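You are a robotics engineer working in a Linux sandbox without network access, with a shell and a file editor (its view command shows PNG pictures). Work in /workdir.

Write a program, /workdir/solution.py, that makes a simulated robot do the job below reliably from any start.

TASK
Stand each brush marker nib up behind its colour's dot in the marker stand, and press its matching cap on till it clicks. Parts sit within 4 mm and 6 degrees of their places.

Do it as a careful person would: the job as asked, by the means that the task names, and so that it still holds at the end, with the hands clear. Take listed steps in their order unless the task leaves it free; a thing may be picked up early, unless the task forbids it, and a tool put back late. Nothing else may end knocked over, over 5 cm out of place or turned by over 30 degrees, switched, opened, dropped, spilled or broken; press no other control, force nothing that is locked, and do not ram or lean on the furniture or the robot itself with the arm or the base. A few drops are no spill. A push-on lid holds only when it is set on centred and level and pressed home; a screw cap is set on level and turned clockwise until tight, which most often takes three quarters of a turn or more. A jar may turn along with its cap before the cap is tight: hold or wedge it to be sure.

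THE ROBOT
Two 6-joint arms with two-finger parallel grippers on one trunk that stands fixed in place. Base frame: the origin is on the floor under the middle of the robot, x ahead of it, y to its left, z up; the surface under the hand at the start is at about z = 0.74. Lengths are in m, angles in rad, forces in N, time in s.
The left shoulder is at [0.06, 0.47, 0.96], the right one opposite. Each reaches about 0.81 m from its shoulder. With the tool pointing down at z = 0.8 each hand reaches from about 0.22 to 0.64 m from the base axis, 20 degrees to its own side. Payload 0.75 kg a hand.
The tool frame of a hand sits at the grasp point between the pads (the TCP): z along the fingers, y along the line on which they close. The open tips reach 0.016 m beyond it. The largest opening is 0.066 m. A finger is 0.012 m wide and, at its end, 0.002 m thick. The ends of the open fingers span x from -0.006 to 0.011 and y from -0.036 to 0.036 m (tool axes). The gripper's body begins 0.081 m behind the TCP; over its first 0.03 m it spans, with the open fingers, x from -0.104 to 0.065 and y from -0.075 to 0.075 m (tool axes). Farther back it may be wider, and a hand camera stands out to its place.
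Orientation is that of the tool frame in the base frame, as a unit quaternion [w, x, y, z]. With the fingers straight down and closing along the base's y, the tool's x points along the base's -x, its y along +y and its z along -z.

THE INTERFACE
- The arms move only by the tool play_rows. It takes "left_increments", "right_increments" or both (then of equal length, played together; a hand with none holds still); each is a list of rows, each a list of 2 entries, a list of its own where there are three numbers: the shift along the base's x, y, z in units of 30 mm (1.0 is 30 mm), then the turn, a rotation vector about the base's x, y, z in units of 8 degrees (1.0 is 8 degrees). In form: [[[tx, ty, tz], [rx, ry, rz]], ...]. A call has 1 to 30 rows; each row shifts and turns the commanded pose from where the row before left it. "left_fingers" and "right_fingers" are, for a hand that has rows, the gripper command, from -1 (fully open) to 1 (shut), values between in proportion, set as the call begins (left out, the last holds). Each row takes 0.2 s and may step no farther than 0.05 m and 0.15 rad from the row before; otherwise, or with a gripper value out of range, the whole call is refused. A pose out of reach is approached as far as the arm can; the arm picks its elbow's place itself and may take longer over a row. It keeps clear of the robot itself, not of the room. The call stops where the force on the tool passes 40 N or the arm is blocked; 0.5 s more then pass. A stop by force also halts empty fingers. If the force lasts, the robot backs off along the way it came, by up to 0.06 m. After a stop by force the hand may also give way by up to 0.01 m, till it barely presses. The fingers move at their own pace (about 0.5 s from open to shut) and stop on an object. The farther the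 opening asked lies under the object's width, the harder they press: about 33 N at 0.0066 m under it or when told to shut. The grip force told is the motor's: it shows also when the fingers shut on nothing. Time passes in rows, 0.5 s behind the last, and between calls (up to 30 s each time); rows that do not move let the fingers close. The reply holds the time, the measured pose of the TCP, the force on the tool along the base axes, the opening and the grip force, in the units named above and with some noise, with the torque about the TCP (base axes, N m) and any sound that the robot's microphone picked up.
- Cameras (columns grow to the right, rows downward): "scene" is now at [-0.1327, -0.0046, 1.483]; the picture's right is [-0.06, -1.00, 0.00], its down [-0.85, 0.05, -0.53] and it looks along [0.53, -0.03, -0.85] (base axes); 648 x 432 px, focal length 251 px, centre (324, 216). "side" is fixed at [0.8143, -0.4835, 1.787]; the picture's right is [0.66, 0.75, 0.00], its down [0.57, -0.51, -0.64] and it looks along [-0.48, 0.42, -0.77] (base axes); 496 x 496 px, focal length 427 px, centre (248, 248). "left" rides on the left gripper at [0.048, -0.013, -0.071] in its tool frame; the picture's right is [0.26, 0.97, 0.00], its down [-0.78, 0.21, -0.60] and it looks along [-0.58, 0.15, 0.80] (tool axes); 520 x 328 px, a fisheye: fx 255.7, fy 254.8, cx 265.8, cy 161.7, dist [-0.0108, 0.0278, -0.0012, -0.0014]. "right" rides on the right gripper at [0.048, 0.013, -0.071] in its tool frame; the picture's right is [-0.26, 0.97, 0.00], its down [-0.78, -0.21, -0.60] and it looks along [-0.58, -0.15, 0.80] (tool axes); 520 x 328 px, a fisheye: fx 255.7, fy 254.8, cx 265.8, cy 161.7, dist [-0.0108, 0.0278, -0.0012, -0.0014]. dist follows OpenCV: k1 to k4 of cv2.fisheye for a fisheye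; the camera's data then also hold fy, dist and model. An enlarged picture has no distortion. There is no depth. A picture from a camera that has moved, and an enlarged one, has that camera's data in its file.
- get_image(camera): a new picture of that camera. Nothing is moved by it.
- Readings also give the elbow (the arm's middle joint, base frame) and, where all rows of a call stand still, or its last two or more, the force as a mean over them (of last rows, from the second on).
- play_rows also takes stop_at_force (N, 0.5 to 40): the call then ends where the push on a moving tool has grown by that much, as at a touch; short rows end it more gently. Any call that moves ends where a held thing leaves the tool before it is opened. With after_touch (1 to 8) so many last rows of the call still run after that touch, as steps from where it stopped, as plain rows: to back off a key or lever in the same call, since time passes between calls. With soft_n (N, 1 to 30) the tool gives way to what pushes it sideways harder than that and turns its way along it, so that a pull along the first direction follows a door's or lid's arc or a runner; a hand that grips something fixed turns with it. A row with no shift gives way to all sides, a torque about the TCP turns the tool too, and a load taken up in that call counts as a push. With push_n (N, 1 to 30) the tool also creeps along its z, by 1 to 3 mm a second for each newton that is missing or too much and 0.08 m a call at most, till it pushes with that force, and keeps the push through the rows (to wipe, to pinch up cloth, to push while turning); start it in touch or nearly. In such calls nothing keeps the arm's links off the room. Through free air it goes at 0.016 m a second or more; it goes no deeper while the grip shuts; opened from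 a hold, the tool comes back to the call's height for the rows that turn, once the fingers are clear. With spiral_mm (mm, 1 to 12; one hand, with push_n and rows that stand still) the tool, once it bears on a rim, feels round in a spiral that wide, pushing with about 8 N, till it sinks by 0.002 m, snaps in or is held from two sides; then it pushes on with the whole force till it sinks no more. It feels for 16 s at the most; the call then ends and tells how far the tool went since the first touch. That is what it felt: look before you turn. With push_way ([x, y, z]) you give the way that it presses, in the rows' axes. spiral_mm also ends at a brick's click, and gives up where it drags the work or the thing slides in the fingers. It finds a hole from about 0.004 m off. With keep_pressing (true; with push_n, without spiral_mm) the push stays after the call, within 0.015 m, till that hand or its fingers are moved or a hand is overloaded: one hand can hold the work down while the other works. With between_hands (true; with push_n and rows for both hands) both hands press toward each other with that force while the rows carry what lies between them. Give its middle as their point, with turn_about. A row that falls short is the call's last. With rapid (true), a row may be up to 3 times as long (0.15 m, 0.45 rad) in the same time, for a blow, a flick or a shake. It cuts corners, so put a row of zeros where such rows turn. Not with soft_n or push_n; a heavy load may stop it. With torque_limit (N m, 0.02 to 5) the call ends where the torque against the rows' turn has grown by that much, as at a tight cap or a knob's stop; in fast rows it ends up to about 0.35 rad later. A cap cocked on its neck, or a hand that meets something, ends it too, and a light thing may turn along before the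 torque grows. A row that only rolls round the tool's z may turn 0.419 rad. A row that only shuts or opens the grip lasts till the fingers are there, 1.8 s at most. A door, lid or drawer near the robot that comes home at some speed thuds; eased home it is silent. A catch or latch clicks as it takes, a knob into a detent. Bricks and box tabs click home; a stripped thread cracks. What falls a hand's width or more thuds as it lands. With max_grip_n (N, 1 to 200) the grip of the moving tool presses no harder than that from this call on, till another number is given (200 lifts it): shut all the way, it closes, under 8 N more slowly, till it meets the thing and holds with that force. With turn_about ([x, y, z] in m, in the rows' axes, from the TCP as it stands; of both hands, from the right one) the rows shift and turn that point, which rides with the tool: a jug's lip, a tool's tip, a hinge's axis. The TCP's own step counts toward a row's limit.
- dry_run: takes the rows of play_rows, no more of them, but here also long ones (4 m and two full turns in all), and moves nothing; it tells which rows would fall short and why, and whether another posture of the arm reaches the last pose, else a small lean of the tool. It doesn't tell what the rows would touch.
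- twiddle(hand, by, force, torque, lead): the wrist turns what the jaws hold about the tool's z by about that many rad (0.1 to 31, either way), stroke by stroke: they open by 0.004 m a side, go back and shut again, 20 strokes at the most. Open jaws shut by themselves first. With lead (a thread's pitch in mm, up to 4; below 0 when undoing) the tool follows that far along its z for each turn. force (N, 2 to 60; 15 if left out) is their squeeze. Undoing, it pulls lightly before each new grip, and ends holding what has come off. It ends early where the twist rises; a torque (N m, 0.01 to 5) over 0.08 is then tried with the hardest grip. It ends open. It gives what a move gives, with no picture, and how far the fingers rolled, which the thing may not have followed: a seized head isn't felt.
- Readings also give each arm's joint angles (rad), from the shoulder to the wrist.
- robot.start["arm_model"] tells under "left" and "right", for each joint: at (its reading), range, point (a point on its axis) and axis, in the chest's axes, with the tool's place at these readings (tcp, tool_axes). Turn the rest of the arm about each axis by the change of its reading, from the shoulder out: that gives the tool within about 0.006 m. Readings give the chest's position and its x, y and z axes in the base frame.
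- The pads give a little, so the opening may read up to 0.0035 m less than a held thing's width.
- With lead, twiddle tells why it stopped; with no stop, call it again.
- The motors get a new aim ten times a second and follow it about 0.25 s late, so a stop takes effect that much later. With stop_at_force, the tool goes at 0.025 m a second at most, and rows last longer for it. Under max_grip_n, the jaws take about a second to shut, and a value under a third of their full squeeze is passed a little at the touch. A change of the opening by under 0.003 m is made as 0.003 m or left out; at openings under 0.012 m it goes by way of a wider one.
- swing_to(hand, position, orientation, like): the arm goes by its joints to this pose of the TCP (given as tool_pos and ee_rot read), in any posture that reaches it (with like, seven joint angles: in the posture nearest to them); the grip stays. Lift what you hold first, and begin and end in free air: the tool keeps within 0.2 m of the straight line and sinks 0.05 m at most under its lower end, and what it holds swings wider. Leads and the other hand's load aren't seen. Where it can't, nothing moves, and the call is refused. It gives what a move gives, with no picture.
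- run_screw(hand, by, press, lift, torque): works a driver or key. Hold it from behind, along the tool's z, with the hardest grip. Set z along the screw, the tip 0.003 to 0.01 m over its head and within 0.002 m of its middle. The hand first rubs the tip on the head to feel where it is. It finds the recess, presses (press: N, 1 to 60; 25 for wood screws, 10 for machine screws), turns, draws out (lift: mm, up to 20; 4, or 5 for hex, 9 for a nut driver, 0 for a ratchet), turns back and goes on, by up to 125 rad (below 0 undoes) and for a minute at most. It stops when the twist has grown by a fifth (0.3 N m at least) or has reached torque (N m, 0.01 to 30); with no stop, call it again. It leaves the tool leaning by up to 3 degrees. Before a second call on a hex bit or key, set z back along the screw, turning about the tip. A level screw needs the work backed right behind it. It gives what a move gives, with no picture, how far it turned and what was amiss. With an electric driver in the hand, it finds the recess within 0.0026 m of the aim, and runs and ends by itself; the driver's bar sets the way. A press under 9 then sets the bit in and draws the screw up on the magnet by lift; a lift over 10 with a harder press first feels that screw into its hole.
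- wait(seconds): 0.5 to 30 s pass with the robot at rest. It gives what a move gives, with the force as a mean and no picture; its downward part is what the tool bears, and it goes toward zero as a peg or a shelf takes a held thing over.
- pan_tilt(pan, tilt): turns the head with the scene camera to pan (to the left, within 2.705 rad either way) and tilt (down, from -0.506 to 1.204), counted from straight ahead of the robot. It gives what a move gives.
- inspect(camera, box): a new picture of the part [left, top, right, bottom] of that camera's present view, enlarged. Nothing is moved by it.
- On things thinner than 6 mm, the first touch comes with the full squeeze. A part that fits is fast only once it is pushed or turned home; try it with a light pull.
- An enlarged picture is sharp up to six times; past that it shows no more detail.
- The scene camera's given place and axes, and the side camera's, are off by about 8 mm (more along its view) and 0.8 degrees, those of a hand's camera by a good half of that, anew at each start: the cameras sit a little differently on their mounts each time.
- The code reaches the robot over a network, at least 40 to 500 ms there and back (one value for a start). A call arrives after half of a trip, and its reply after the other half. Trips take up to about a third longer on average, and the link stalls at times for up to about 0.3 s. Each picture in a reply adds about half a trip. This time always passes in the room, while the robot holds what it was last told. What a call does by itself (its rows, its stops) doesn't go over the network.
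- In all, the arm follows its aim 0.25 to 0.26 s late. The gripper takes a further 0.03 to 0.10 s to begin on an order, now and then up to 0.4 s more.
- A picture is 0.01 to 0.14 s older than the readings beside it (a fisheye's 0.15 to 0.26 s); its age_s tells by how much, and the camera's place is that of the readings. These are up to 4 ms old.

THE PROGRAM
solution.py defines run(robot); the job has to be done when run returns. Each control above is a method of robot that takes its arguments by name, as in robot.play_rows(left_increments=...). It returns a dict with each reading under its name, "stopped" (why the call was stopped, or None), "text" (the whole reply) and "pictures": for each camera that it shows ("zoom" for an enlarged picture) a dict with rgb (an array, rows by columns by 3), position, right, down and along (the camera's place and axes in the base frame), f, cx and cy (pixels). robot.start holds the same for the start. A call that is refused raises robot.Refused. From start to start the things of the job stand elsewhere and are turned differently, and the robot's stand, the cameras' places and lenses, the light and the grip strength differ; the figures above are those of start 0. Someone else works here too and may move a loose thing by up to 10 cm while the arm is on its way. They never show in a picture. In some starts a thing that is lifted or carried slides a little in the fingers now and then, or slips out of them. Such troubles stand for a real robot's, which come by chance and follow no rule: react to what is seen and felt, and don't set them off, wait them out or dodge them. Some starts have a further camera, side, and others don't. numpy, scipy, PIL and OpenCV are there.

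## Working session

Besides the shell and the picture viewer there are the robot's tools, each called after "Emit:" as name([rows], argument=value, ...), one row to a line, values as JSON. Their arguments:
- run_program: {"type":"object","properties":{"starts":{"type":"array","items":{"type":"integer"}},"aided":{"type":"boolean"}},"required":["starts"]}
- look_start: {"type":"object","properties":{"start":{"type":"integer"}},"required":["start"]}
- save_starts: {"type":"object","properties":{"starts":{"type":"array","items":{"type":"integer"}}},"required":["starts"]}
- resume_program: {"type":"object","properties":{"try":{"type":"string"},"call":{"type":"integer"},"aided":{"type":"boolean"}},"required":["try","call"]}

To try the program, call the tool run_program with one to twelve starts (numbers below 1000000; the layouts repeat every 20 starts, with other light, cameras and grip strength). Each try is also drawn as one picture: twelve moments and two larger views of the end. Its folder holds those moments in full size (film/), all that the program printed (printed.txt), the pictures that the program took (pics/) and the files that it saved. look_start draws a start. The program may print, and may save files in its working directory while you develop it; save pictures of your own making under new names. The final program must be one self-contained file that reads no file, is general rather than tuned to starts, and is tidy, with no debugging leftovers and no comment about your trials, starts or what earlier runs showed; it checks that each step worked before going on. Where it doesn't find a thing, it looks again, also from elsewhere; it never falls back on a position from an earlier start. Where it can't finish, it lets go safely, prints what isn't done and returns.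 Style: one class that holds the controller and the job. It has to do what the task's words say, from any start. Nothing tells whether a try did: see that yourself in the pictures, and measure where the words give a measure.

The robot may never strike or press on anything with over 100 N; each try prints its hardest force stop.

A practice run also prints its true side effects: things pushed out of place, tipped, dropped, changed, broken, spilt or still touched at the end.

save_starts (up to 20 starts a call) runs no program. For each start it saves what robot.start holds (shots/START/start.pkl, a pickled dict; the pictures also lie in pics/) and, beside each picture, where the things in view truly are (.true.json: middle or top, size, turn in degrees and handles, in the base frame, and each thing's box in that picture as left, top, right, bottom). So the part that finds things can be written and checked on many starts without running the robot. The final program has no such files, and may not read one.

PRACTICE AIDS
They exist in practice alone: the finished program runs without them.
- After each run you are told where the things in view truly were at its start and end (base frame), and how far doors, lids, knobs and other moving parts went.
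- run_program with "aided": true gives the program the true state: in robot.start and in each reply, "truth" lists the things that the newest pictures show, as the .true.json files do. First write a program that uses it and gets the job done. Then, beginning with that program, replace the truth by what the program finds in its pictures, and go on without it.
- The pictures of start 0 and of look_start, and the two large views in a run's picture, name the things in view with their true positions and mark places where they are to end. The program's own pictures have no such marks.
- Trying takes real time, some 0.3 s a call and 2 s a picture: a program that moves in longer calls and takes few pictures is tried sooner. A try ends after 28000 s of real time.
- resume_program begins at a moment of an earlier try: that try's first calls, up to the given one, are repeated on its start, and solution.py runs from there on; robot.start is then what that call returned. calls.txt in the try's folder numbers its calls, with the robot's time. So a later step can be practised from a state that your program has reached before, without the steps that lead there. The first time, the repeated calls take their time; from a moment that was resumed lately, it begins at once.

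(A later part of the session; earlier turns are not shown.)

```bash
cd /workdir && sed -n 1040,1360p solution.py; tail -8 solution.py
```

```text
    # ------------------------------------------------------------ finding things

    def without_doubles(self, view, thing):
        """The view with all else of the thing's colour blanked, and what stands in front of the thing."""
        parts = [placed(self.stand, DOTS[thing.colour] + lathe(16, (0, 0.01)))]
        for other in self.things:
            if other.name == thing.name or other.frame is None:
                continue
            if other.colour == thing.colour:
                shown = other.shape.parts[:1] if thing.state in ('perched', 'home') else other.shape.parts
                parts += [placed(other.frame, part) for part in shown]
            elif other.state == 'home' and thing.frame is not None and (
                    (middle_of(other) - middle_of(thing))[:2] @ (origin(view.frame) - middle_of(thing))[:2] > 0):
                parts.append(placed(other.frame, other.shape.parts[0]))
        return blanked(view, parts)

    def measure(self, thing, priors, views):
        """The best fit of the thing to the views, starting from each of the guesses."""
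        views = [self.without_doubles(view, thing) for view in views if view]
        if not views:
            raise RuntimeError('it is out of sight')
        return max((fit_thing(thing.shape, thing.colour, prior, views, self.random, thing.state == 'held')
                    for prior in priors), key=merit)

    def follow_stand(self):
        """Follow the stand, with all that is in it, if it has been moved; gives how far it went."""
        for name, margin in product(self.cameras, (0.02, 0.15)):
            view = self.look(name, placed(self.stand, CORNERS), margin)
            stand = view and track_stand(view, self.stand)
            if stand is not None:
                break
        else:
            raise RuntimeError('the stand is not to be seen')
        distance = stand_shift(self.stand, stand)
        if name in SIDE and distance < 0.015:     # within what a hand's camera errs by from afar
            return 0
        for thing in self.things:
            if thing.state in ('perched', 'home'):
                thing.frame = stand @ inv(self.stand) @ thing.frame
        self.stand = stand
        if distance > 0.02:
            self.order = self.choose_order()
        return distance

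    def views_at_stand(self, points):
        """Views of these points, each lined up with the stand where enough of that shows."""
        around = np.concatenate([points, [points[0] * [1, 1, 0] + self.stand[2, 3] * Z]])
        views = [view for view in (self.look(name, around, 0.05) for name in self.cameras) if view]
        for view in views:
            fit = fit_stand(view, guess(self.stand, view.frame, 0.0015, 0.003))
            if fit:
                view.frame, view.slack = self.stand @ inv(fit.frame) @ view.frame, 0.0005
        return views

    def guesses_along(self, shape, eye, point):
        """The ways in which a thing seen in line with this point can rest on or beside the mat."""
        return [prior for prior in resting_guesses(shape, partial(self.resting_place, eye, point))
                if self.beyond_mat(origin(prior.pivot)) < 0.15 and self.card_room(origin(prior.pivot)) > -0.02]

    def spot(self, thing, views):
        """The resting pose that best fits any patch of the thing's colour, or None; off the mat it must fit well."""
        fits = []
        for view in filter(None, views):
            view = self.without_doubles(view, thing)
            options = [self.guesses_along(thing.shape, origin(view.frame), place)
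                       for place in patches(view, thing.colour, self.floor)]
            fits += [fit_thing(thing.shape, thing.colour, prior, [view], self.random)
                     for priors in islice(filter(None, options), 4) for prior in priors]
        fits = [fit for fit in fits if merit(fit) > (0.9 if self.beyond_mat(origin(fit.frame)) < 0 else 1.4)]
        return max(fits, key=merit).frame if fits else None

    def take_stock(self):
        """Bring the places of all loose things up to date."""
        length, width = self.mat_size + 0.1
        views = [self.look('scene', placed(self.mat, grid([-length, length], [-0.08 * side, width * side], [0])))
                 for side in SIDE.values()]
        for thing in self.things:
            if thing.state == 'loose' and not thing.clicked and not still_there(thing, views):
                thing.frame = self.spot(thing, views)

    def hunt(self, thing):
        """Search with the hands' cameras behind the stand and all over the mat, first where the thing was lost."""
        beside = placed(self.stand, grid([-0.12, 0.12], [0.07, -0.07], [-STAND[2]]))
        around = placed(self.mat, grid([-0.9, 0.6], [-0.9, -0.3, 0.3, 0.9], [0]) * np.r_[self.mat_size, 0])
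        for target in sorted([*beside, *around], key=lambda place: norm(place - thing.lost_at)):
            hand = nearer_hand(target)
            q = self.vantages(hand, target, (0.22, 0.35), (0.7, 1.5))
            q = q[self.clearance(hand, q) > 0.04]
            if len(q):
                self.travel(hand, q[np.argmin(self.tool(hand, q)[:, 2, 2])])
                thing.frame = self.spot(thing, [self.look(hand, target, 0.2)])
                self.park(hand)
            if thing.frame is not None:
                return
        raise RuntimeError('it is nowhere to be seen')

    def close_views(self, thing):
        """Views of a thing from the nearer hand, each from a new side; of a cap, they show an end."""
        hand = nearer_hand(middle_of(thing))
        used = [unit(origin(self.eye('scene')) - middle_of(thing))]
        for _ in range(4):
            middle = middle_of(thing)
            q = self.vantages(hand, middle, (0.14, 0.28), (0.55, 1.3), 4000)
            q = q[self.clearance(hand, q) > 0.03]
            if not len(q):
                return
            sights = placed(self.tool(hand, q), origin(self.arms[hand].mount)) - middle
            distance, sights = norm(sights, axis=1), unit(sights)
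            facing = sights @ axis_of(thing.frame) * (thing.shape is CAP)
            ends = middle + np.outer(np.sign(facing), axis_of(thing.frame)) * CAP.length / 2
            lines_of_sight = ends + np.multiply.outer(np.arange(1, 12) * 0.008, sights)
            hidden = self.room(lines_of_sight, [thing.name]).min(0) < 0.007
            best = np.argmin(0.06 * norm(q - self.joints(hand), axis=1) + distance - 2 * abs(facing).clip(0, 0.75)
                             + 2 * hidden + 0.5 * (sights @ np.transpose(used)).max(1).clip(0.5))
            self.travel(hand, q[best])
            used.append(sights[best])
            view = self.look(hand, [middle, middle + 0.06 * used[0]], 0.015 + 0.6 * thing.shape.length)
            if view:
                yield view

    def right_way_round(self, thing, view):
        """How strongly a view bears out that the thing's upper end is the one taken for it; 1 is enough."""
        fit = self.measure(thing, [across_sight(view, thing)], [view])
        if thing.shape is MARKER:
            nib = partial(nib_seen, self.without_doubles(view, thing), thing.colour)
            return 10 * (nib(fit.frame) - nib(end_for_end(MARKER, fit.frame)))
        if thing.shape is CAPPED:
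            reverse = across_sight(view, changed(thing, frame=end_for_end(CAPPED, fit.frame)))
            return 6 * (fit.shares[0] - self.measure(thing, [reverse], [view]).shares[0])
        sight = origin(view.frame) - middle_of(thing)
        facing = unit(sight) @ axis_of(thing.frame)
        if fit.shares[0] < 0.4 or abs(facing) < 0.45 or norm(sight) > 0.4:
            return 0
        return 12 * facing * (0.3 - unevenness(view, fit.frame, CAP.length * (facing > 0)))

    def examine(self, thing):
        """Find out just how a loose thing rests, and which end is which."""
        shape, eye, middle = thing.shape, origin(self.eye('scene')), middle_of(thing)
        views = [self.look('scene', middle, 0.09)]
        fit = flat = self.measure(thing, resting_guesses(shape, partial(self.resting_place, eye, middle)), views)
        if merit(flat) > 1:
            thing.frame = flat.frame
        behind = np.linspace(*core(thing), 8) + np.outer(np.arange(8) * 0.01, unit(eye - middle))[:, None]
        plain = (merit(flat) > 1.2 and self.room(behind, [thing.name]).min() > 0.012
                 and np.ptp(self.level(core(thing))) == 0)
        evidence = self.right_way_round(thing, views[0]) * plain
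        heights = [self.level(middle)] if plain else self.floor + np.linspace(0, STAND[2], 3)
        priors = [prior for height in heights for prior in resting_guesses(
            shape, lambda rise: at_height(eye, middle, height + rise), askew=True)]
        for view in self.close_views(thing) if abs(evidence) < 1 else ():
            views.append(view)
            fit = self.measure(thing, priors, views)
            off_level = min(apart(shape, flat.frame, frame) for frame in (fit.frame, end_for_end(shape, fit.frame)))
            thing.frame = flat.frame if off_level < 0.005 and merit(flat) > 1 else fit.frame
            evidence = sum(self.right_way_round(thing, view) for view in views)
            if abs(evidence) >= 1 and (fit.shares > 0.4).sum() > 1:
                break
        if (fit.shares > 0.3).sum() < min(len(views), 2):
            thing.frame = None
            raise RuntimeError('it is no longer where it was')
        if evidence < 0:
            thing.frame = end_for_end(shape, thing.frame)

    def fit_at_seat(self, thing, prior):
        """The thing's pose about its seat, or None unless two views show it there."""
        seated = changed(thing, shape=sunk(thing.shape), frame=prior.frame, state='home')
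        self.watch(thing, *SIDE)
        views = self.views_at_stand(core(seated))
        fit = self.measure(seated, [prior], views)
        if (fit.shares > 0.25).sum() == 1:
            fit = self.measure(seated, [prior], [*views, *islice(self.close_views(seated), 2)])
            self.watch(thing, *SIDE)
        return fit.frame if (fit.shares > 0.25).sum() > 1 else None

    def check_marker(self, marker):
        """See whether a marker stands in its hole, is wedged in it or is gone; gives its state."""
        seat = self.seat(marker)
        halfway, mouth = seat @ slide(Z, [0.015, HOLE_DEPTH])
        standing = guess(seat, halfway, (0.0007, 0.0007, 0.001), (0.012, 0.012, 0), 0.4)
        wedged = guess(halfway, mouth, (0.001, 0.001, 0.007), (0.2, 0.2, 0), 0.4)
        marker.shape = CAPPED if self.caps[marker.colour].clicked else MARKER
        frame, state = self.fit_at_seat(marker, standing), 'home'
        if not upright_at(frame, seat):
            frame = self.fit_at_seat(marker, wedged)
            state = 'loose' if frame is None else 'home' if upright_at(frame, seat) else 'perched'
        marker.frame, marker.state = frame, state
        return state

    def check_cap(self, cap):
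        """See whether a cap sits on its marker, and if not, whether that still stands; gives the cap's state."""
        seat = self.seat(cap)
        sitting = guess(seat, seat @ slide(Z, 0.015), (0.002, 0.002, 0.003), (0.03, 0.03, 0))
        cap.frame = self.fit_at_seat(cap, sitting)
        if upright_at(cap.frame, seat):
            cap.state = 'home' if cap.clicked else 'perched'
        else:
            cap.frame, cap.state = None, 'loose'
            self.check_marker(self.markers[cap.colour])
        return cap.state

    def check_hold(self, hand, shape=None):
        """Measure how the load sits in the fingers; gives how far that is from what was believed."""
        load, tool = self.arms[hand].load, self.tool(hand)
        load.frame = tool @ load.hold
        views = self.views_at_stand(core(load))
        pivot = pointing(placed(tool, 0.01 * Z), axis_of(load.frame), tool[:3, 1])
        seen = changed(load, shape=shape or load.shape)
        firm = self.measure(seen, [guess(load.frame, pivot, (0.0015, 0.003, 0.002), (0.03, 0.02, 0), 0.4)], views)
        slid = self.measure(seen, [guess(load.frame, pivot, (0.0015, 0.003, 0.008), (0.2, 0.02, 0), 0.4)], views)
        needed = 1.08 if (slid.shares > 0.2).sum() > 1 else 1.4
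        fit = slid if merit(slid) > needed * merit(firm) else firm
        if fit.shares.sum() < 0.4:
            raise RuntimeError('it is not to be seen in the fingers')
        change = apart(load.shape, load.frame, fit.frame)
        load.frame, load.hold = fit.frame, inv(tool) @ fit.frame
        return change

    # ------------------------------------------------------------ planning

    def seat(self, thing):
        """Where the thing belongs."""
        hole = self.stand @ pose(HOLES[thing.colour] - HOLE_DEPTH * Z)
        if thing.shape is not CAP:
            return hole
        x, y, _ = placed(self.markers[thing.colour].frame, MARKER.body * Z)
        return pose([x, y, hole[2, 3] + MARKER.body])

    def with_marker(self, thing):
        """The names of what the fingers may come close to as they seat this thing."""
        return thing.name, self.markers[thing.colour].name

    def strain(self, hand, tools, ignore, gap=GAP):
        """How awkward it is to work at these tool poses, coming and going from behind or from above."""
        q = self.posture(hand, np.array([tools, tools @ slide(Z, -0.035), slide(Z, 0.035) @ tools]))
        slack = np.minimum(joint_room(q).min(0), 0.9 - abs(q - q[0]).max((0, -1)))
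        room = np.full(slack.shape, -1.0)
        for part in np.array_split(np.flatnonzero(slack > 0), 1 + (slack > 0).sum() // 300):
            room[part] = self.clearance(hand, q[:, part], gap, ignore=ignore, alone=True).min(0)
        cost = 3 * np.exp(-room.clip(-0.01) / 0.005) + 2 * np.exp(-slack.clip(0) / 0.08)
        return np.where(room > -0.006, cost, np.inf)

    def ways_to_grip(self, hand, thing, frames, ignore, level):
        """For each pose of the thing and each grip, the least cost and the tool's pose for it."""
        upright = abs(frames[:, 2, 2, None, None]) > 0.7
        sides = np.radians(np.arange(-176, 180, 8))
        tools, bite = gripping(frames[:, None, None], thing.shape.grips[:, None], sides, level)
        usable = (upright | (abs(sides) < 0.45)) & (bite > 0.001) & (tools[..., 2, 2] < 0.1)
        cost = np.full(bite.shape, np.inf)
        cost[usable] = self.strain(hand, tools[usable], ignore) + 8 * np.exp(-bite[usable] / 0.0012)
        return cost.min(-1), np.take_along_axis(tools, cost.argmin(-1)[..., None, None, None], 2)[:, :, 0]

    def ways_to_seat(self, hand, thing):
        """For each grip, the cost of bringing the thing home with it."""
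        grips, release = thing.shape.grips, slide(Z, thing.shape.drop) @ self.seat(thing)
        cost = self.ways_to_grip(hand, thing, release[None], self.with_marker(thing), self.floor)[0]
        return cost + np.where(grips[:, 0] < 0, np.inf, 30 * (grips[0, 2] - grips[:, 2]))

    def choose_order(self):
        """The card's order: four markers, their caps, then the rest. Where room is short, the far ones go first."""
        reach = [min(norm(origin(self.seat(marker)) - shoulder(hand)) for hand in SIDE) for marker in self.markers]
        orders = [sorted(self.things, key=key) for key in (
            lambda thing: (thing.colour // 4, thing.shape is CAP),
            lambda thing: (thing.colour // 4, thing.shape is CAP, -reach[thing.colour]),
            lambda thing: (thing.colour // 4, -reach[thing.colour]))]
        worst, known = np.full(len(orders), 1.5), [thing.frame for thing in self.things]
        for i, order in enumerate(orders):
            for thing in order:
                thing.frame = None
            for thing in order:
                thing.frame = self.seat(thing)
                worst[i] = max(worst[i], min(self.ways_to_seat(hand, thing).min() for hand in SIDE))
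        for thing, frame in zip(self.things, known):
            thing.frame = frame
        return orders[worst.argmin()]

    def free_spots(self, thing):
        """Poses in which the thing could be put down on the mat, well clear of all else."""
        count = 1500
        places = placed(self.mat, self.random.uniform(-1, 1, (count, 3)) * np.r_[self.mat_size, 0])
        places[:, 2] = self.floor
        frames = lying(thing.shape, places + thing.shape.rest * Z, self.random.uniform(-np.pi, np.pi, count))
        if thing.shape is CAP:
            frames[::2] = pose(places[::2])
        spine = placed(frames, np.outer(np.linspace(0, thing.shape.length, 8), Z))
        free = (abs(placed(inv(self.mat), spine)[..., :2]) < self.mat_size - 0.02).all((1, 2))
        sight = unit(origin(self.eye('scene')) - spine)
        for distance, need in ((0, 0.028), (0.03, 0.012), (0.06, 0.012), (0.1, 0.01), (0.14, 0.01)):
            free &= self.room(spine + distance * sight, [thing.name]).min(1) > need
        return frames[free][:110]

    def plan(self, thing):
        """The hand and the grip for a thing, and where to put it down if one grip can't bring it home."""
        own, level = [thing.name], self.level(middle_of(thing))
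        take = {hand: self.ways_to_grip(hand, thing, thing.frame[None], own, level) for hand in SIDE}
        give = {hand: self.ways_to_seat(hand, thing) for hand in SIDE}
        costs, spots = np.array([take[hand][0] + give[hand] for hand in SIDE]), [None]
        if costs.min() > min(take[hand][0].min() for hand in SIDE) + 3:
            frames = self.free_spots(thing)
            there = {hand: self.ways_to_grip(hand, thing, frames, own, self.floor)[0] for hand in SIDE}
            onward = np.min([there[hand] + give[hand] for hand in SIDE], (0, 2))
            staged = np.array([take[hand][0] + there[hand] + onward[:, None] + 1.5 for hand in SIDE])
            costs, spots = np.concatenate([costs, staged], 1), [None, *frames]
        if not np.isfinite(costs.min()):
            raise RuntimeError('neither hand can get at it')
        which, spot, grip = np.unravel_index(costs.argmin(), costs.shape)
        hand = list(SIDE)[which]
        return Record(hand=hand, tool=take[hand][1][0, grip], spot=spots[spot])

    def best_turn(self, hand, frames):
        """Of these poses for the load, turned any way about its axis, the one that suits the arm best."""
        load = self.arms[hand].load
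        frames = (frames[:, None] @ spin(Z, np.radians(np.arange(0, 360, 4)))).reshape(-1, 4, 4)
        too_low = np.maximum(self.floor + 0.001 - placed(frames @ inv(load.hold), TIPS)[..., 2].min(-1), 0)
        frames = slide(Z, too_low) @ frames
        cost = self.strain(hand, frames @ inv(load.hold), self.with_marker(load)) + 300 * too_low
        if not np.isfinite(cost).any():
            raise RuntimeError('it sits badly in the fingers')
        return frames[cost.argmin()]

    # ------------------------------------------------------------ handling things

                if not self.next_thing():
                    break
        undone = [thing.name for thing in self.things if thing.state != 'home']
        print('Not done: ' + ', '.join(undone) if undone else 'All markers stand behind their dots, caps clicked on.')


def run(robot):
    Job(robot).work()
```

Emit:
run_program(starts=[100,101,102,103,104,105,106,107,108,109,110,111])

```text
start 100: the program ran to its end; ended at 1395 s after 872 calls; force stops 0; side effects: none; picture: runs/025_start100/film.png
truly, at the start (base frame, m): marker stand middle [0.467, -0.017, 0.77], turned -89.0 degrees; yellow brush marker middle [0.542, 0.256, 0.754], turned 112.0 degrees; orange brush marker middle [0.502, -0.296, 0.754], turned 69.0 degrees; red brush marker middle [0.434, 0.253, 0.754], turned 113.0 degrees; pink brush marker middle [0.39, -0.298, 0.754], turned 71.0 degrees; purple brush marker middle [0.562, -0.286, 0.754], turned 66.0 degrees; blue brush marker middle [0.384, 0.26, 0.754], turned 117.0 degrees; teal brush marker middle [0.45, -0.289, 0.754], turned 67.0 degrees; green brush marker middle [0.492, 0.262, 0.754], turned 115.0 degrees; yellow marker cap middle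 [0.322, -0.249, 0.756], turned -71.0 degrees; orange marker cap middle [0.318, 0.169, 0.765], turned 91.0 degrees; red marker cap middle [0.33, -0.366, 0.765], turned 91.0 degrees; pink marker cap middle [0.315, 0.273, 0.765], turned 91.0 degrees; purple marker cap middle [0.314, 0.325, 0.765], turned 91.0 degrees; blue marker cap middle [0.329, -0.314, 0.765], turned 91.0 degrees; teal marker cap middle [0.317, 0.221, 0.765], turned 91.0 degrees
truly, at the end (base frame, m): marker stand middle [0.467, -0.017, 0.77], turned -89.0 degrees; yellow brush marker middle [0.477, 0.109, 0.826], turned -89.0 degrees; orange brush marker middle [0.477, 0.074, 0.826], turned -107.0 degrees; red brush marker middle [0.478, 0.037, 0.826], turned 10.0 degrees; pink brush marker middle [0.479, 0.001, 0.826], turned -102.0 degrees; purple brush marker middle [0.48, -0.034, 0.826], turned -108.0 degrees; blue brush marker middle [0.481, -0.07, 0.826], turned -9.0 degrees; teal brush marker middle [0.481, -0.107, 0.826], turned -94.0 degrees; green brush marker middle [0.483, -0.143, 0.826], turned 91.0 degrees; yellow marker cap middle [0.477, 0.109, 0.883], turned 178.0 degrees; orange marker cap middle [0.477, 0.074, 0.883], turned -70.0 degrees; red marker cap middle [0.478, 0.037, 0.883], turned 68.0 degrees; pink marker cap middle [0.479, 0.001, 0.883], turned -105.0 degrees; purple marker cap middle [0.48, -0.035, 0.883], turned -53.0 degrees; blue marker cap middle [0.481, -0.07, 0.883], turned -77.0 degrees; teal marker cap middle [0.481, -0.107, 0.883], turned 12.0 degrees
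purple marker: it has missed its seat
All markers stand behind their dots, caps clicked on.

start 101: the program ran to its end; ended at 1105 s after 782 calls; force stops 0; side effects: none; picture: runs/025_start101/film.png
truly, at the start (base frame, m): marker stand middle [0.52, -0.031, 0.77], turned 13.0 degrees; yellow brush marker middle [0.608, 0.23, 0.754], turned 108.0 degrees; orange brush marker middle [0.545, -0.319, 0.754], turned 69.0 degrees; red brush marker middle [0.499, 0.232, 0.754], turned 109.0 degrees; pink brush marker middle [0.433, -0.317, 0.754], turned 70.0 degrees; purple brush marker middle [0.605, -0.312, 0.754], turned 65.0 degrees; blue brush marker middle [0.45, 0.241, 0.754], turned 114.0 degrees; teal brush marker middle [0.494, -0.31, 0.754], turned 66.0 degrees; green brush marker middle [0.558, 0.239, 0.754], turned 112.0 degrees; yellow marker cap middle [0.372, -0.279, 0.765], turned 89.0 degrees; orange marker cap middle [0.366, 0.17, 0.756], turned -15.0 degrees; red marker cap middle [0.37, -0.383, 0.765], turned 89.0 degrees; pink marker cap middle [0.382, 0.257, 0.765], turned 89.0 degrees; purple marker cap middle [0.383, 0.309, 0.765], turned 89.0 degrees; blue marker cap middle [0.371, -0.331, 0.765], turned 89.0 degrees; teal marker cap middle [0.371, 0.21, 0.756], turned -18.0 degrees
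truly, at the end (base frame, m): marker stand middle [0.52, -0.031, 0.77], turned 13.0 degrees; yellow brush marker middle [0.394, -0.048, 0.826], turned -99.0 degrees; orange brush marker middle [0.43, -0.038, 0.826], turned -154.0 degrees; red brush marker middle [0.464, -0.032, 0.826], turned -21.0 degrees; pink brush marker middle [0.5, -0.023, 0.826], turned -105.0 degrees; purple brush marker middle [0.535, -0.015, 0.826], turned -83.0 degrees; blue brush marker middle [0.57, -0.007, 0.826], turned -61.0 degrees; teal brush marker middle [0.605, 0.0, 0.826], turned -117.0 degrees; green brush marker middle [0.64, 0.01, 0.826], turned -51.0 degrees; yellow marker cap middle [0.394, -0.048, 0.883], turned -166.0 degrees; orange marker cap middle [0.43, -0.038, 0.883], turned 156.0 degrees; red marker cap middle [0.464, -0.032, 0.883], turned -8.0 degrees; pink marker cap middle [0.5, -0.023, 0.883], turned -31.0 degrees; purple marker cap middle [0.535, -0.015, 0.883], turned -53.0 degrees; blue marker cap middle [0.57, -0.007, 0.883], turned 166.0 degrees; teal marker cap middle [0.605, 0.0, 0.883], turned 99.0 degrees
All markers stand behind their dots, caps clicked on.

start 102: the program ran to its end; ended at 1018 s after 762 calls; force stops 0; side effects: none; picture: runs/025_start102/film.png
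truly, at the start (base frame, m): marker stand middle [0.403, 0.006, 0.77], turned 123.0 degrees; yellow brush marker middle [0.497, 0.281, 0.754], turned 100.0 degrees; orange brush marker middle [0.452, -0.27, 0.754], turned 80.0 degrees; red brush marker middle [0.388, 0.279, 0.754], turned 101.0 degrees; pink brush marker middle [0.34, -0.272, 0.754], turned 82.0 degrees; purple brush marker middle [0.512, -0.261, 0.754], turned 76.0 degrees; blue brush marker middle [0.339, 0.287, 0.754], turned 105.0 degrees; teal brush marker middle [0.4, -0.263, 0.754], turned 77.0 degrees; green brush marker middle [0.447, 0.288, 0.754], turned 103.0 degrees; yellow marker cap middle [0.278, -0.235, 0.765], turned 91.0 degrees; orange marker cap middle [0.272, 0.197, 0.765], turned 91.0 degrees; red marker cap middle [0.294, -0.337, 0.756], turned 132.0 degrees; pink marker cap middle [0.282, 0.319, 0.756], turned -73.0 degrees; purple marker cap middle [0.269, 0.353, 0.765], turned 91.0 degrees; blue marker cap middle [0.278, -0.287, 0.765], turned 91.0 degrees; teal marker cap middle [0.288, 0.264, 0.756], turned 155.0 degrees
truly, at the end (base frame, m): marker stand middle [0.403, 0.006, 0.77], turned 123.0 degrees; yellow brush marker middle [0.462, -0.106, 0.826], turned -71.0 degrees; orange brush marker middle [0.442, -0.075, 0.826], turned 165.0 degrees; red brush marker middle [0.424, -0.045, 0.826], turned -89.0 degrees; pink brush marker middle [0.404, -0.015, 0.826], turned 173.0 degrees; purple brush marker middle [0.383, 0.014, 0.826], turned 178.0 degrees; blue brush marker middle [0.363, 0.045, 0.826], turned -99.0 degrees; teal brush marker middle [0.344, 0.075, 0.826], turned -155.0 degrees; green brush marker middle [0.325, 0.105, 0.826], turned -99.0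 degrees; yellow marker cap middle [0.462, -0.106, 0.883], turned -63.0 degrees; orange marker cap middle [0.442, -0.075, 0.883], turned 154.0 degrees; red marker cap middle [0.424, -0.045, 0.883], turned -134.0 degrees; pink marker cap middle [0.404, -0.015, 0.883], turned 122.0 degrees; purple marker cap middle [0.383, 0.014, 0.883], turned 175.0 degrees; blue marker cap middle [0.363, 0.045, 0.883], turned -10.0 degrees; teal marker cap middle [0.344, 0.075, 0.883], turned -171.0 degrees
All markers stand behind their dots, caps clicked on.

start 103: the program ran to its end; ended at 1015 s after 786 calls; force stops 0; side effects: none; picture: runs/025_start103/film.png
truly, at the start (base frame, m): marker stand middle [0.407, 0.004, 0.77], turned -107.0 degrees; yellow brush marker middle [0.49, 0.261, 0.754], turned 108.0 degrees; orange brush marker middle [0.448, -0.29, 0.754], turned 73.0 degrees; red brush marker middle [0.381, 0.259, 0.754], turned 109.0 degrees; pink brush marker middle [0.336, -0.292, 0.754], turned 75.0 degrees; purple brush marker middle [0.507, -0.281, 0.754], turned 70.0 degrees; blue brush marker middle [0.332, 0.266, 0.754], turned 114.0 degrees; teal brush marker middle [0.396, -0.283, 0.754], turned 71.0 degrees; green brush marker middle [0.44, 0.268, 0.754], turned 112.0 degrees; yellow marker cap middle [0.274, -0.256, 0.765], turned 91.0 degrees; orange marker cap middle [0.265, 0.176, 0.765], turned 91.0 degrees; red marker cap middle [0.291, -0.356, 0.756], turned -31.0 degrees; pink marker cap middle [0.28, 0.26, 0.756], turned -22.0 degrees; purple marker cap middle [0.262, 0.332, 0.765], turned 91.0 degrees; blue marker cap middle [0.275, -0.308, 0.765], turned 91.0 degrees; teal marker cap middle [0.264, 0.228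, 0.765], turned 91.0 degrees
truly, at the end (base frame, m): marker stand middle [0.407, 0.004, 0.77], turned -107.0 degrees; yellow brush marker middle [0.455, 0.122, 0.826], turned -93.0 degrees; orange brush marker middle [0.445, 0.087, 0.826], turned -104.0 degrees; red brush marker middle [0.435, 0.053, 0.826], turned -5.0 degrees; pink brush marker middle [0.424, 0.018, 0.826], turned -93.0 degrees; purple brush marker middle [0.413, -0.016, 0.826], turned -94.0 degrees; blue brush marker middle [0.403, -0.051, 0.826], turned 9.0 degrees; teal brush marker middle [0.393, -0.086, 0.826], turned -97.0 degrees; green brush marker middle [0.382, -0.12, 0.826], turned -19.0 degrees; yellow marker cap middle [0.455, 0.122, 0.883], turned -16.0 degrees; orange marker cap middle [0.445, 0.087, 0.883], turned -135.0 degrees; red marker cap middle [0.435, 0.053, 0.883], turned -123.0 degrees; pink marker cap middle [0.424, 0.018, 0.883], turned 165.0 degrees; purple marker cap middle [0.413, -0.016, 0.883], turned -167.0 degrees; blue marker cap middle [0.403, -0.051, 0.883], turned -14.0 degrees; teal marker cap middle [0.393, -0.086, 0.883], turned -146.0 degrees
All markers stand behind their dots, caps clicked on.

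start 104: the program ran to its end; ended at 1157 s after 826 calls; force stops 0; side effects: none; picture: runs/025_start104/film.png
truly, at the start (base frame, m): marker stand middle [0.462, 0.001, 0.77], turned -89.0 degrees; yellow brush marker middle [0.539, 0.274, 0.754], turned 111.0 degrees; orange brush marker middle [0.496, -0.277, 0.754], turned 69.0 degrees; red brush marker middle [0.43, 0.272, 0.754], turned 112.0 degrees; pink brush marker middle [0.384, -0.279, 0.754], turned 71.0 degrees; purple brush marker middle [0.555, -0.268, 0.754], turned 66.0 degrees; blue brush marker middle [0.38, 0.279, 0.754], turned 117.0 degrees; teal brush marker middle [0.444, -0.27, 0.754], turned 66.0 degrees; green brush marker middle [0.488, 0.281, 0.754], turned 115.0 degrees; yellow marker cap middle [0.322, -0.224, 0.756], turned 21.0 degrees; orange marker cap middle [0.303, 0.2, 0.756], turned 119.0 degrees; red marker cap middle [0.317, -0.357, 0.756], turned 148.0 degrees; pink marker cap middle [0.312, 0.292, 0.765], turned 91.0 degrees; purple marker cap middle [0.292, 0.362, 0.756], turned -89.0 degrees; blue marker cap middle [0.322, -0.296, 0.765], turned 91.0 degrees; teal marker cap middle [0.313, 0.24, 0.765], turned 91.0 degrees
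truly, at the end (base frame, m): marker stand middle [0.462, 0.001, 0.77], turned -89.0 degrees; yellow brush marker middle [0.472, 0.128, 0.826], turned -90.0 degrees; orange brush marker middle [0.473, 0.092, 0.826], turned -117.0 degrees; red brush marker middle [0.474, 0.055, 0.826], turned -5.0 degrees; pink brush marker middle [0.474, 0.019, 0.826], turned -98.0 degrees; purple brush marker middle [0.475, -0.017, 0.826], turned -94.0 degrees; blue brush marker middle [0.476, -0.053, 0.826], turned -6.0 degrees; teal brush marker middle [0.476, -0.089, 0.826], turned -89.0 degrees; green brush marker middle [0.477, -0.125, 0.826], turned 85.0 degrees; yellow marker cap middle [0.472, 0.128, 0.883], turned 69.0 degrees; orange marker cap middle [0.473, 0.092, 0.883], turned 174.0 degrees; red marker cap middle [0.474, 0.055, 0.883], turned -154.0 degrees; pink marker cap middle [0.474, 0.019, 0.883], turned -115.0 degrees; purple marker cap middle [0.475, -0.017, 0.883], turned -153.0 degrees; blue marker cap middle [0.476, -0.053, 0.883], turned 23.0 degrees; teal marker cap middle [0.476, -0.089, 0.883], turned -139.0 degrees
All markers stand behind their dots, caps clicked on.

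start 105: the program ran to its end; ended at 1341 s after 824 calls; force stops 0; side effects: none; picture: runs/025_start105/film.png
truly, at the start (base frame, m): marker stand middle [0.54, 0.004, 0.77], turned -3.0 degrees; yellow brush marker middle [0.634, 0.324, 0.754], turned 99.0 degrees; orange brush marker middle [0.587, -0.227, 0.754], turned 79.0 degrees; red brush marker middle [0.525, 0.323, 0.754], turned 99.0 degrees; pink brush marker middle [0.475, -0.228, 0.754], turned 81.0 degrees; purple brush marker middle [0.647, -0.218, 0.754], turned 74.0 degrees; blue brush marker middle [0.476, 0.33, 0.754], turned 104.0 degrees; teal brush marker middle [0.535, -0.219, 0.754], turned 75.0 degrees; green brush marker middle [0.583, 0.332, 0.754], turned 102.0 degrees; yellow marker cap middle [0.413, -0.191, 0.765], turned 91.0 degrees; orange marker cap middle [0.408, 0.241, 0.765], turned 91.0 degrees; red marker cap middle [0.414, -0.295, 0.765], turned 91.0 degrees; pink marker cap middle [0.417, 0.334, 0.756], turned 74.0 degrees; purple marker cap middle [0.406, 0.397, 0.765], turned 91.0 degrees; blue marker cap middle [0.413, -0.243, 0.765], turned 91.0 degrees; teal marker cap middle [0.408, 0.293, 0.765], turned 91.0 degrees
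truly, at the end (base frame, m): marker stand middle [0.54, 0.004, 0.77], turned -3.0 degrees; yellow brush marker middle [0.414, 0.023, 0.826], turned -102.0 degrees; red brush marker middle [0.487, 0.018, 0.826], turned -14.0 degrees; pink brush marker middle [0.522, 0.016, 0.826], turned -109.0 degrees; purple brush marker middle [0.559, 0.015, 0.826], turned -99.0 degrees; blue brush marker middle [0.595, 0.013, 0.826], turned -61.0 degrees; teal brush marker middle [0.63, 0.011, 0.826], turned -128.0 degrees; green brush marker middle [0.667, 0.009, 0.826], turned -48.0 degrees; yellow marker cap middle [0.414, 0.023, 0.883], turned 10.0 degrees; orange marker cap middle [0.451, 0.021, 0.883], turned 51.0 degrees; red marker cap middle [0.487, 0.018, 0.883], turned -8.0 degrees; pink marker cap middle [0.522, 0.016, 0.883], turned 135.0 degrees; purple marker cap middle [0.559, 0.015, 0.883], turned -81.0 degrees; blue marker cap middle [0.595, 0.013, 0.883], turned 172.0 degrees; teal marker cap middle [0.63, 0.011, 0.883], turned -29.0 degrees; green marker cap middle [0.667, 0.009, 0.883], turned 156.0 degrees
All markers stand behind their dots, caps clicked on.

start 106: the program ran to its end; ended at 1060 s after 817 calls; force stops 0; side effects: none; picture: runs/025_start106/film.png
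truly, at the start (base frame, m): marker stand middle [0.495, 0.033, 0.77], turned 38.0 degrees; yellow brush marker middle [0.597, 0.336, 0.754], turned 97.0 degrees; orange brush marker middle [0.536, -0.214, 0.754], turned 78.0 degrees; red brush marker middle [0.488, 0.337, 0.754], turned 98.0 degrees; pink brush marker middle [0.424, -0.212, 0.754], turned 80.0 degrees; purple brush marker middle [0.596, -0.207, 0.754], turned 74.0 degrees; blue brush marker middle [0.439, 0.346, 0.754], turned 103.0 degrees; teal brush marker middle [0.484, -0.205, 0.754], turned 75.0 degrees; green brush marker middle [0.546, 0.344, 0.754], turned 101.0 degrees; yellow marker cap middle [0.363, -0.174, 0.765], turned 89.0 degrees; orange marker cap middle [0.354, 0.269, 0.756], turned -30.0 degrees; red marker cap middle [0.348, -0.296, 0.756], turned 83.0 degrees; pink marker cap middle [0.37, 0.362, 0.765], turned 89.0 degrees; purple marker cap middle [0.371, 0.414, 0.765], turned 89.0 degrees; blue marker cap middle [0.362, -0.226, 0.765], turned 89.0 degrees; teal marker cap middle [0.37, 0.31, 0.765], turned 89.0 degrees
truly, at the end (base frame, m): marker stand middle [0.495, 0.033, 0.77], turned 38.0 degrees; yellow brush marker middle [0.387, -0.034, 0.826], turned -92.0 degrees; orange brush marker middle [0.416, -0.013, 0.826], turned -65.0 degrees; red brush marker middle [0.444, 0.01, 0.826], turned -93.0 degrees; pink brush marker middle [0.473, 0.032, 0.826], turned -73.0 degrees; purple brush marker middle [0.502, 0.053, 0.826], turned 96.0 degrees; blue brush marker middle [0.53, 0.076, 0.826], turned -76.0 degrees; teal brush marker middle [0.559, 0.098, 0.826], turned 117.0 degrees; green brush marker middle [0.588, 0.119, 0.826], turned -64.0 degrees;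 yellow marker cap middle [0.387, -0.034, 0.883], turned -150.0 degrees; orange marker cap middle [0.416, -0.013, 0.883], turned 97.0 degrees; red marker cap middle [0.444, 0.01, 0.883], turned -38.0 degrees; pink marker cap middle [0.473, 0.032, 0.883], turned 156.0 degrees; purple marker cap middle [0.502, 0.053, 0.883], turned -97.0 degrees; blue marker cap middle [0.53, 0.076, 0.883], turned 160.0 degrees; teal marker cap middle [0.559, 0.098, 0.883], turned 135.0 degrees
All markers stand behind their dots, caps clicked on.

start 107: the program ran to its end; ended at 1040 s after 826 calls; force stops 0; side effects: none; picture: runs/025_start107/film.png
truly, at the start (base frame, m): marker stand middle [0.516, -0.046, 0.77], turned -88.0 degrees; yellow brush marker middle [0.589, 0.228, 0.754], turned 112.0 degrees; orange brush marker middle [0.553, -0.324, 0.754], turned 70.0 degrees; red brush marker middle [0.48, 0.224, 0.754], turned 113.0 degrees; pink brush marker middle [0.441, -0.327, 0.754], turned 71.0 degrees; purple brush marker middle [0.612, -0.314, 0.754], turned 66.0 degrees; blue brush marker middle [0.43, 0.231, 0.754], turned 117.0 degrees; teal brush marker middle [0.501, -0.317, 0.754], turned 67.0 degrees; green brush marker middle [0.538, 0.234, 0.754], turned 116.0 degrees; yellow marker cap middle [0.378, -0.292, 0.765], turned 92.0 degrees; orange marker cap middle [0.382, 0.151, 0.756], turned 112.0 degrees; red marker cap middle [0.381, -0.396, 0.765], turned 92.0 degrees; pink marker cap middle [0.361, 0.244, 0.765], turned 92.0 degrees; purple marker cap middle [0.36, 0.296, 0.765], turned 92.0 degrees; blue marker cap middle [0.38, -0.344, 0.765], turned 92.0 degrees; teal marker cap middle [0.363, 0.192, 0.765], turned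 92.0 degrees
truly, at the end (base frame, m): marker stand middle [0.516, -0.046, 0.77], turned -88.0 degrees; yellow brush marker middle [0.524, 0.081, 0.826], turned -88.0 degrees; orange brush marker middle [0.525, 0.045, 0.826], turned -112.0 degrees; red brush marker middle [0.526, 0.009, 0.826], turned -3.0 degrees; pink brush marker middle [0.527, -0.027, 0.826], turned -91.0 degrees; purple brush marker middle [0.528, -0.064, 0.826], turned -155.0 degrees; blue brush marker middle [0.53, -0.099, 0.826], turned 79.0 degrees; teal brush marker middle [0.531, -0.135, 0.826], turned -102.0 degrees; green brush marker middle [0.532, -0.171, 0.826], turned 74.0 degrees; yellow marker cap middle [0.524, 0.081, 0.883], turned -52.0 degrees; orange marker cap middle [0.525, 0.045, 0.883], turned -166.0 degrees; red marker cap middle [0.526, 0.009, 0.883], turned 60.0 degrees; pink marker cap middle [0.527, -0.027, 0.883], turned -110.0 degrees; purple marker cap middle [0.528, -0.064, 0.883], turned 3.0 degrees; blue marker cap middle [0.53, -0.099, 0.883], turned 50.0 degrees; teal marker cap middle [0.531, -0.135, 0.883], turned 107.0 degrees
All markers stand behind their dots, caps clicked on.

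start 108: the program ran to its end; ended at 1056 s after 814 calls; force stops 0; side effects: none; picture: runs/025_start108/film.png
truly, at the start (base frame, m): marker stand middle [0.42, -0.106, 0.77], turned -4.0 degrees; yellow brush marker middle [0.5, 0.221, 0.754], turned 110.0 degrees; orange brush marker middle [0.447, -0.329, 0.754], turned 63.0 degrees; red brush marker middle [0.391, 0.221, 0.754], turned 111.0 degrees; pink brush marker middle [0.335, -0.329, 0.754], turned 65.0 degrees; purple brush marker middle [0.506, -0.321, 0.754], turned 60.0 degrees; blue brush marker middle [0.341, 0.229, 0.754], turned 114.0 degrees; teal brush marker middle [0.395, -0.321, 0.754], turned 61.0 degrees; green brush marker middle [0.449, 0.229, 0.754], turned 113.0 degrees; yellow marker cap middle [0.273, -0.292, 0.765], turned 90.0 degrees; orange marker cap middle [0.273, 0.14, 0.765], turned 90.0 degrees; red marker cap middle [0.292, -0.404, 0.756], turned -174.0 degrees; pink marker cap middle [0.291, 0.241, 0.756], turned -25.0 degrees; purple marker cap middle [0.28, 0.278, 0.756], turned -141.0 degrees; blue marker cap middle [0.273, -0.344, 0.765], turned 90.0 degrees; teal marker cap middle [0.292, 0.196, 0.756], turned -173.0 degrees
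truly, at the end (base frame, m): marker stand middle [0.42, -0.106, 0.77], turned -4.0 degrees; yellow brush marker middle [0.295, -0.085, 0.826], turned -106.0 degrees; orange brush marker middle [0.331, -0.088, 0.826], turned -45.0 degrees; red brush marker middle [0.367, -0.09, 0.826], turned -100.0 degrees; purple brush marker middle [0.439, -0.095, 0.826], turned -86.0 degrees; blue brush marker middle [0.475, -0.098, 0.826], turned -84.0 degrees; teal brush marker middle [0.511, -0.1, 0.826], turned -86.0 degrees; green brush marker middle [0.546, -0.103, 0.826], turned 95.0 degrees; yellow marker cap middle [0.295, -0.085, 0.883], turned 178.0 degrees; orange marker cap middle [0.331, -0.088, 0.883], turned 178.0 degrees; red marker cap middle [0.367, -0.09, 0.883], turned -51.0 degrees; pink marker cap middle [0.403, -0.093, 0.883], turned 44.0 degrees; purple marker cap middle [0.439, -0.095, 0.883], turned 64.0 degrees; blue marker cap middle [0.475, -0.098, 0.883], turned -124.0 degrees; teal marker cap middle [0.511, -0.1, 0.883], turned 133.0 degrees; green marker cap middle [0.546, -0.103, 0.883], turned -79.0 degrees
All markers stand behind their dots, caps clicked on.

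start 109: the program ran to its end; ended at 989 s after 813 calls; force stops 0; side effects: none; picture: runs/025_start109/film.png
truly, at the start (base frame, m): marker stand middle [0.464, -0.068, 0.77], turned 9.0 degrees; yellow brush marker middle [0.551, 0.181, 0.754], turned 109.0 degrees; orange brush marker middle [0.491, -0.368, 0.754], turned 69.0 degrees; red brush marker middle [0.442, 0.183, 0.754], turned 110.0 degrees; pink brush marker middle [0.379, -0.367, 0.754], turned 71.0 degrees; purple brush marker middle [0.551, -0.361, 0.754], turned 66.0 degrees; blue brush marker middle [0.393, 0.191, 0.754], turned 114.0 degrees; teal brush marker middle [0.439, -0.36, 0.754], turned 67.0 degrees; green brush marker middle [0.501, 0.19, 0.754], turned 113.0 degrees; yellow marker cap middle [0.318, -0.329, 0.765], turned 89.0 degrees; orange marker cap middle [0.31, 0.101, 0.756], turned -14.0 degrees; red marker cap middle [0.309, -0.448, 0.756], turned 28.0 degrees; pink marker cap middle [0.325, 0.207, 0.765], turned 89.0 degrees; purple marker cap middle [0.319, 0.243, 0.756], turned 146.0 degrees; blue marker cap middle [0.324, -0.365, 0.756], turned 49.0 degrees; teal marker cap middle [0.314, 0.174, 0.756], turned 70.0 degrees
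truly, at the end (base frame, m): marker stand middle [0.464, -0.068, 0.77], turned 9.0 degrees; yellow brush marker middle [0.338, -0.076, 0.826], turned -130.0 degrees; orange brush marker middle [0.373, -0.071, 0.826], turned -69.0 degrees; red brush marker middle [0.409, -0.064, 0.826], turned -89.0 degrees; pink brush marker middle [0.445, -0.059, 0.826], turned -56.0 degrees; purple brush marker middle [0.479, -0.053, 0.826], turned -72.0 degrees; blue brush marker middle [0.516, -0.047, 0.826], turned -85.0 degrees; teal brush marker middle [0.551, -0.043, 0.826], turned -56.0 degrees; green brush marker middle [0.587, -0.036, 0.826], turned -72.0 degrees; yellow marker cap middle [0.338, -0.076, 0.883], turned -18.0 degrees; orange marker cap middle [0.373, -0.071, 0.883], turned 71.0 degrees; red marker cap middle [0.409, -0.064, 0.883], turned -60.0 degrees; pink marker cap middle [0.445, -0.059, 0.883], turned -94.0 degrees; purple marker cap middle [0.479, -0.053, 0.883], turned 111.0 degrees; blue marker cap middle [0.516, -0.047, 0.883], turned -63.0 degrees; teal marker cap middle [0.551, -0.043, 0.883], turned 139.0 degrees
purple marker: it has missed its seat
All markers stand behind their dots, caps clicked on.

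start 110: the program ran to its end; ended at 1252 s after 870 calls; force stops 0; side effects: none; picture: runs/025_start110/film.png
truly, at the start (base frame, m): marker stand middle [0.516, 0.066, 0.77], turned -91.0 degrees; yellow brush marker middle [0.601, 0.336, 0.754], turned 110.0 degrees; orange brush marker middle [0.541, -0.214, 0.754], turned 67.0 degrees; red brush marker middle [0.492, 0.337, 0.754], turned 110.0 degrees; pink brush marker middle [0.429, -0.212, 0.754], turned 69.0 degrees; purple brush marker middle [0.601, -0.206, 0.754], turned 64.0 degrees; blue brush marker middle [0.443, 0.346, 0.754], turned 115.0 degrees; teal brush marker middle [0.489, -0.205, 0.754], turned 65.0 degrees; green brush marker middle [0.551, 0.344, 0.754], turned 113.0 degrees; yellow marker cap middle [0.349, -0.172, 0.756], turned 174.0 degrees; orange marker cap middle [0.361, 0.28, 0.756], turned -54.0 degrees; red marker cap middle [0.366, -0.278, 0.765], turned 89.0 degrees; pink marker cap middle [0.375, 0.362, 0.765], turned 89.0 degrees; purple marker cap middle [0.376, 0.414, 0.765], turned 89.0 degrees; blue marker cap middle [0.363, -0.245, 0.756], turned 122.0 degrees; teal marker cap middle [0.362, 0.326, 0.756], turned -123.0 degrees
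truly, at the end (base frame, m): marker stand middle [0.516, 0.066, 0.77], turned -91.0 degrees; yellow brush marker middle [0.53, 0.191, 0.826], turned -82.0 degrees; orange brush marker middle [0.53, 0.156, 0.826], turned -152.0 degrees; red brush marker middle [0.529, 0.12, 0.826], turned 18.0 degrees; pink brush marker middle [0.528, 0.083, 0.826], turned -113.0 degrees; purple brush marker middle [0.528, 0.047, 0.826], turned -146.0 degrees; blue brush marker middle [0.527, 0.011, 0.826], turned 0.0 degrees; teal brush marker middle [0.526, -0.024, 0.826], turned -107.0 degrees; green brush marker middle [0.527, -0.06, 0.826], turned -12.0 degrees; yellow marker cap middle [0.53, 0.191, 0.883], turned -86.0 degrees; orange marker cap middle [0.53, 0.156, 0.883], turned 164.0 degrees; red marker cap middle [0.529, 0.12, 0.883], turned -154.0 degrees; pink marker cap middle [0.528, 0.083, 0.883], turned -87.0 degrees; purple marker cap middle [0.528, 0.047, 0.883], turned 152.0 degrees; blue marker cap middle [0.527, 0.011, 0.883], turned -75.0 degrees; teal marker cap middle [0.526, -0.024, 0.883], turned 158.0 degrees
All markers stand behind their dots, caps clicked on.

start 111: the program ran to its end; ended at 1494 s after 1036 calls; force stops 0; side effects: none; picture: runs/025_start111/film.png
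truly, at the start (base frame, m): marker stand middle [0.564, -0.059, 0.77], turned -91.0 degrees; yellow brush marker middle [0.65, 0.211, 0.754], turned 110.0 degrees; orange brush marker middle [0.589, -0.338, 0.754], turned 67.0 degrees; red brush marker middle [0.541, 0.212, 0.754], turned 111.0 degrees; pink brush marker middle [0.477, -0.337, 0.754], turned 69.0 degrees; purple brush marker middle [0.649, -0.331, 0.754], turned 63.0 degrees; blue brush marker middle [0.492, 0.221, 0.754], turned 115.0 degrees; teal brush marker middle [0.537, -0.33, 0.754], turned 64.0 degrees; green brush marker middle [0.599, 0.219, 0.754], turned 113.0 degrees; yellow marker cap middle [0.416, -0.299, 0.765], turned 89.0 degrees; orange marker cap middle [0.441, 0.121, 0.756], turned -144.0 degrees; red marker cap middle [0.414, -0.403, 0.765], turned 89.0 degrees; pink marker cap middle [0.435, 0.246, 0.756], turned 6.0 degrees; purple marker cap middle [0.424, 0.289, 0.765], turned 89.0 degrees; blue marker cap middle [0.415, -0.351, 0.765], turned 89.0 degrees; teal marker cap middle [0.423, 0.185, 0.765], turned 89.0 degrees
truly, at the end (base frame, m): marker stand middle [0.564, -0.059, 0.77], turned -91.0 degrees; yellow brush marker middle [0.579, 0.066, 0.826], turned 25.0 degrees; orange brush marker middle [0.577, 0.03, 0.826], turned -121.0 degrees; red brush marker middle [0.577, -0.005, 0.826], turned -18.0 degrees; pink brush marker middle [0.576, -0.042, 0.826], turned -113.0 degrees; purple brush marker middle [0.576, -0.077, 0.826], turned -131.0 degrees; blue brush marker middle [0.576, -0.113, 0.826], turned 72.0 degrees; teal brush marker middle [0.576, -0.149, 0.826], turned -108.0 degrees; green brush marker middle [0.575, -0.185, 0.826], turned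 79.0 degrees; yellow marker cap middle [0.579, 0.066, 0.883], turned 172.0 degrees; orange marker cap middle [0.577, 0.03, 0.883], turned 157.0 degrees; red marker cap middle [0.577, -0.005, 0.883], turned 5.0 degrees; pink marker cap middle [0.576, -0.042, 0.883], turned 147.0 degrees; purple marker cap middle [0.576, -0.077, 0.883], turned 89.0 degrees; blue marker cap middle [0.576, -0.113, 0.883], turned -108.0 degrees; teal marker cap middle [0.576, -0.149, 0.883], turned 58.0 degrees
blue cap: it did not click
All markers stand behind their dots, caps clicked on.
```

```bash
cd /workdir && ls runs/025_start100 runs/025_start100/film && ls runs/025_start100/pics | wc -l && head -30 runs/025_start100/calls.txt | cut -c1-220; for d in runs/025_*; do echo $d $(grep -ciE "snap|click" $d/calls.txt) $(grep -ci "thud" $d/calls.txt); done
```

```text
runs/025_start100:
calls.txt
film
film.png
pics
printed.txt
solution.py

runs/025_start100/film:
00_0s.png
01_45s.png
02_105s.png
03_156s.png
04_222s.png
05_341s.png
06_468s.png
07_722s.png
08_846s.png
09_997s.png
10_1236s.png
11_1395s.png
858
1 3.5 s play_rows
2 8.8 s play_rows
3 9.1 s inspect
4 9.7 s inspect
5 10.2 s inspect
6 10.7 s inspect
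7 14.1 s inspect
8 19.4 s play_rows
9 19.7 s inspect
10 22.4 s play_rows
11 22.7 s inspect
12 28.0 s play_rows
13 28.4 s inspect
14 31.0 s play_rows
15 31.4 s inspect
16 38.0 s play_rows
17 38.4 s inspect
18 45.5 s play_rows
19 45.8 s inspect
20 49.0 s play_rows
21 49.3 s inspect
22 52.6 s play_rows
23 52.9 s inspect
24 55.7 s play_rows
25 56.1 s inspect
26 60.9 s play_rows
27 61.2 s inspect
28 63.9 s play_rows
29 64.2 s inspect
30 67.8 s play_rows
runs/025_start100 0 0
runs/025_start101 0 0
runs/025_start102 0 0
runs/025_start103 0 0
runs/025_start104 0 0
runs/025_start105 0 0
runs/025_start106 0 0
runs/025_start107 0 0
runs/025_start108 0 0
runs/025_start109 0 0
runs/025_start110 0 0
runs/025_start111 0 0
```

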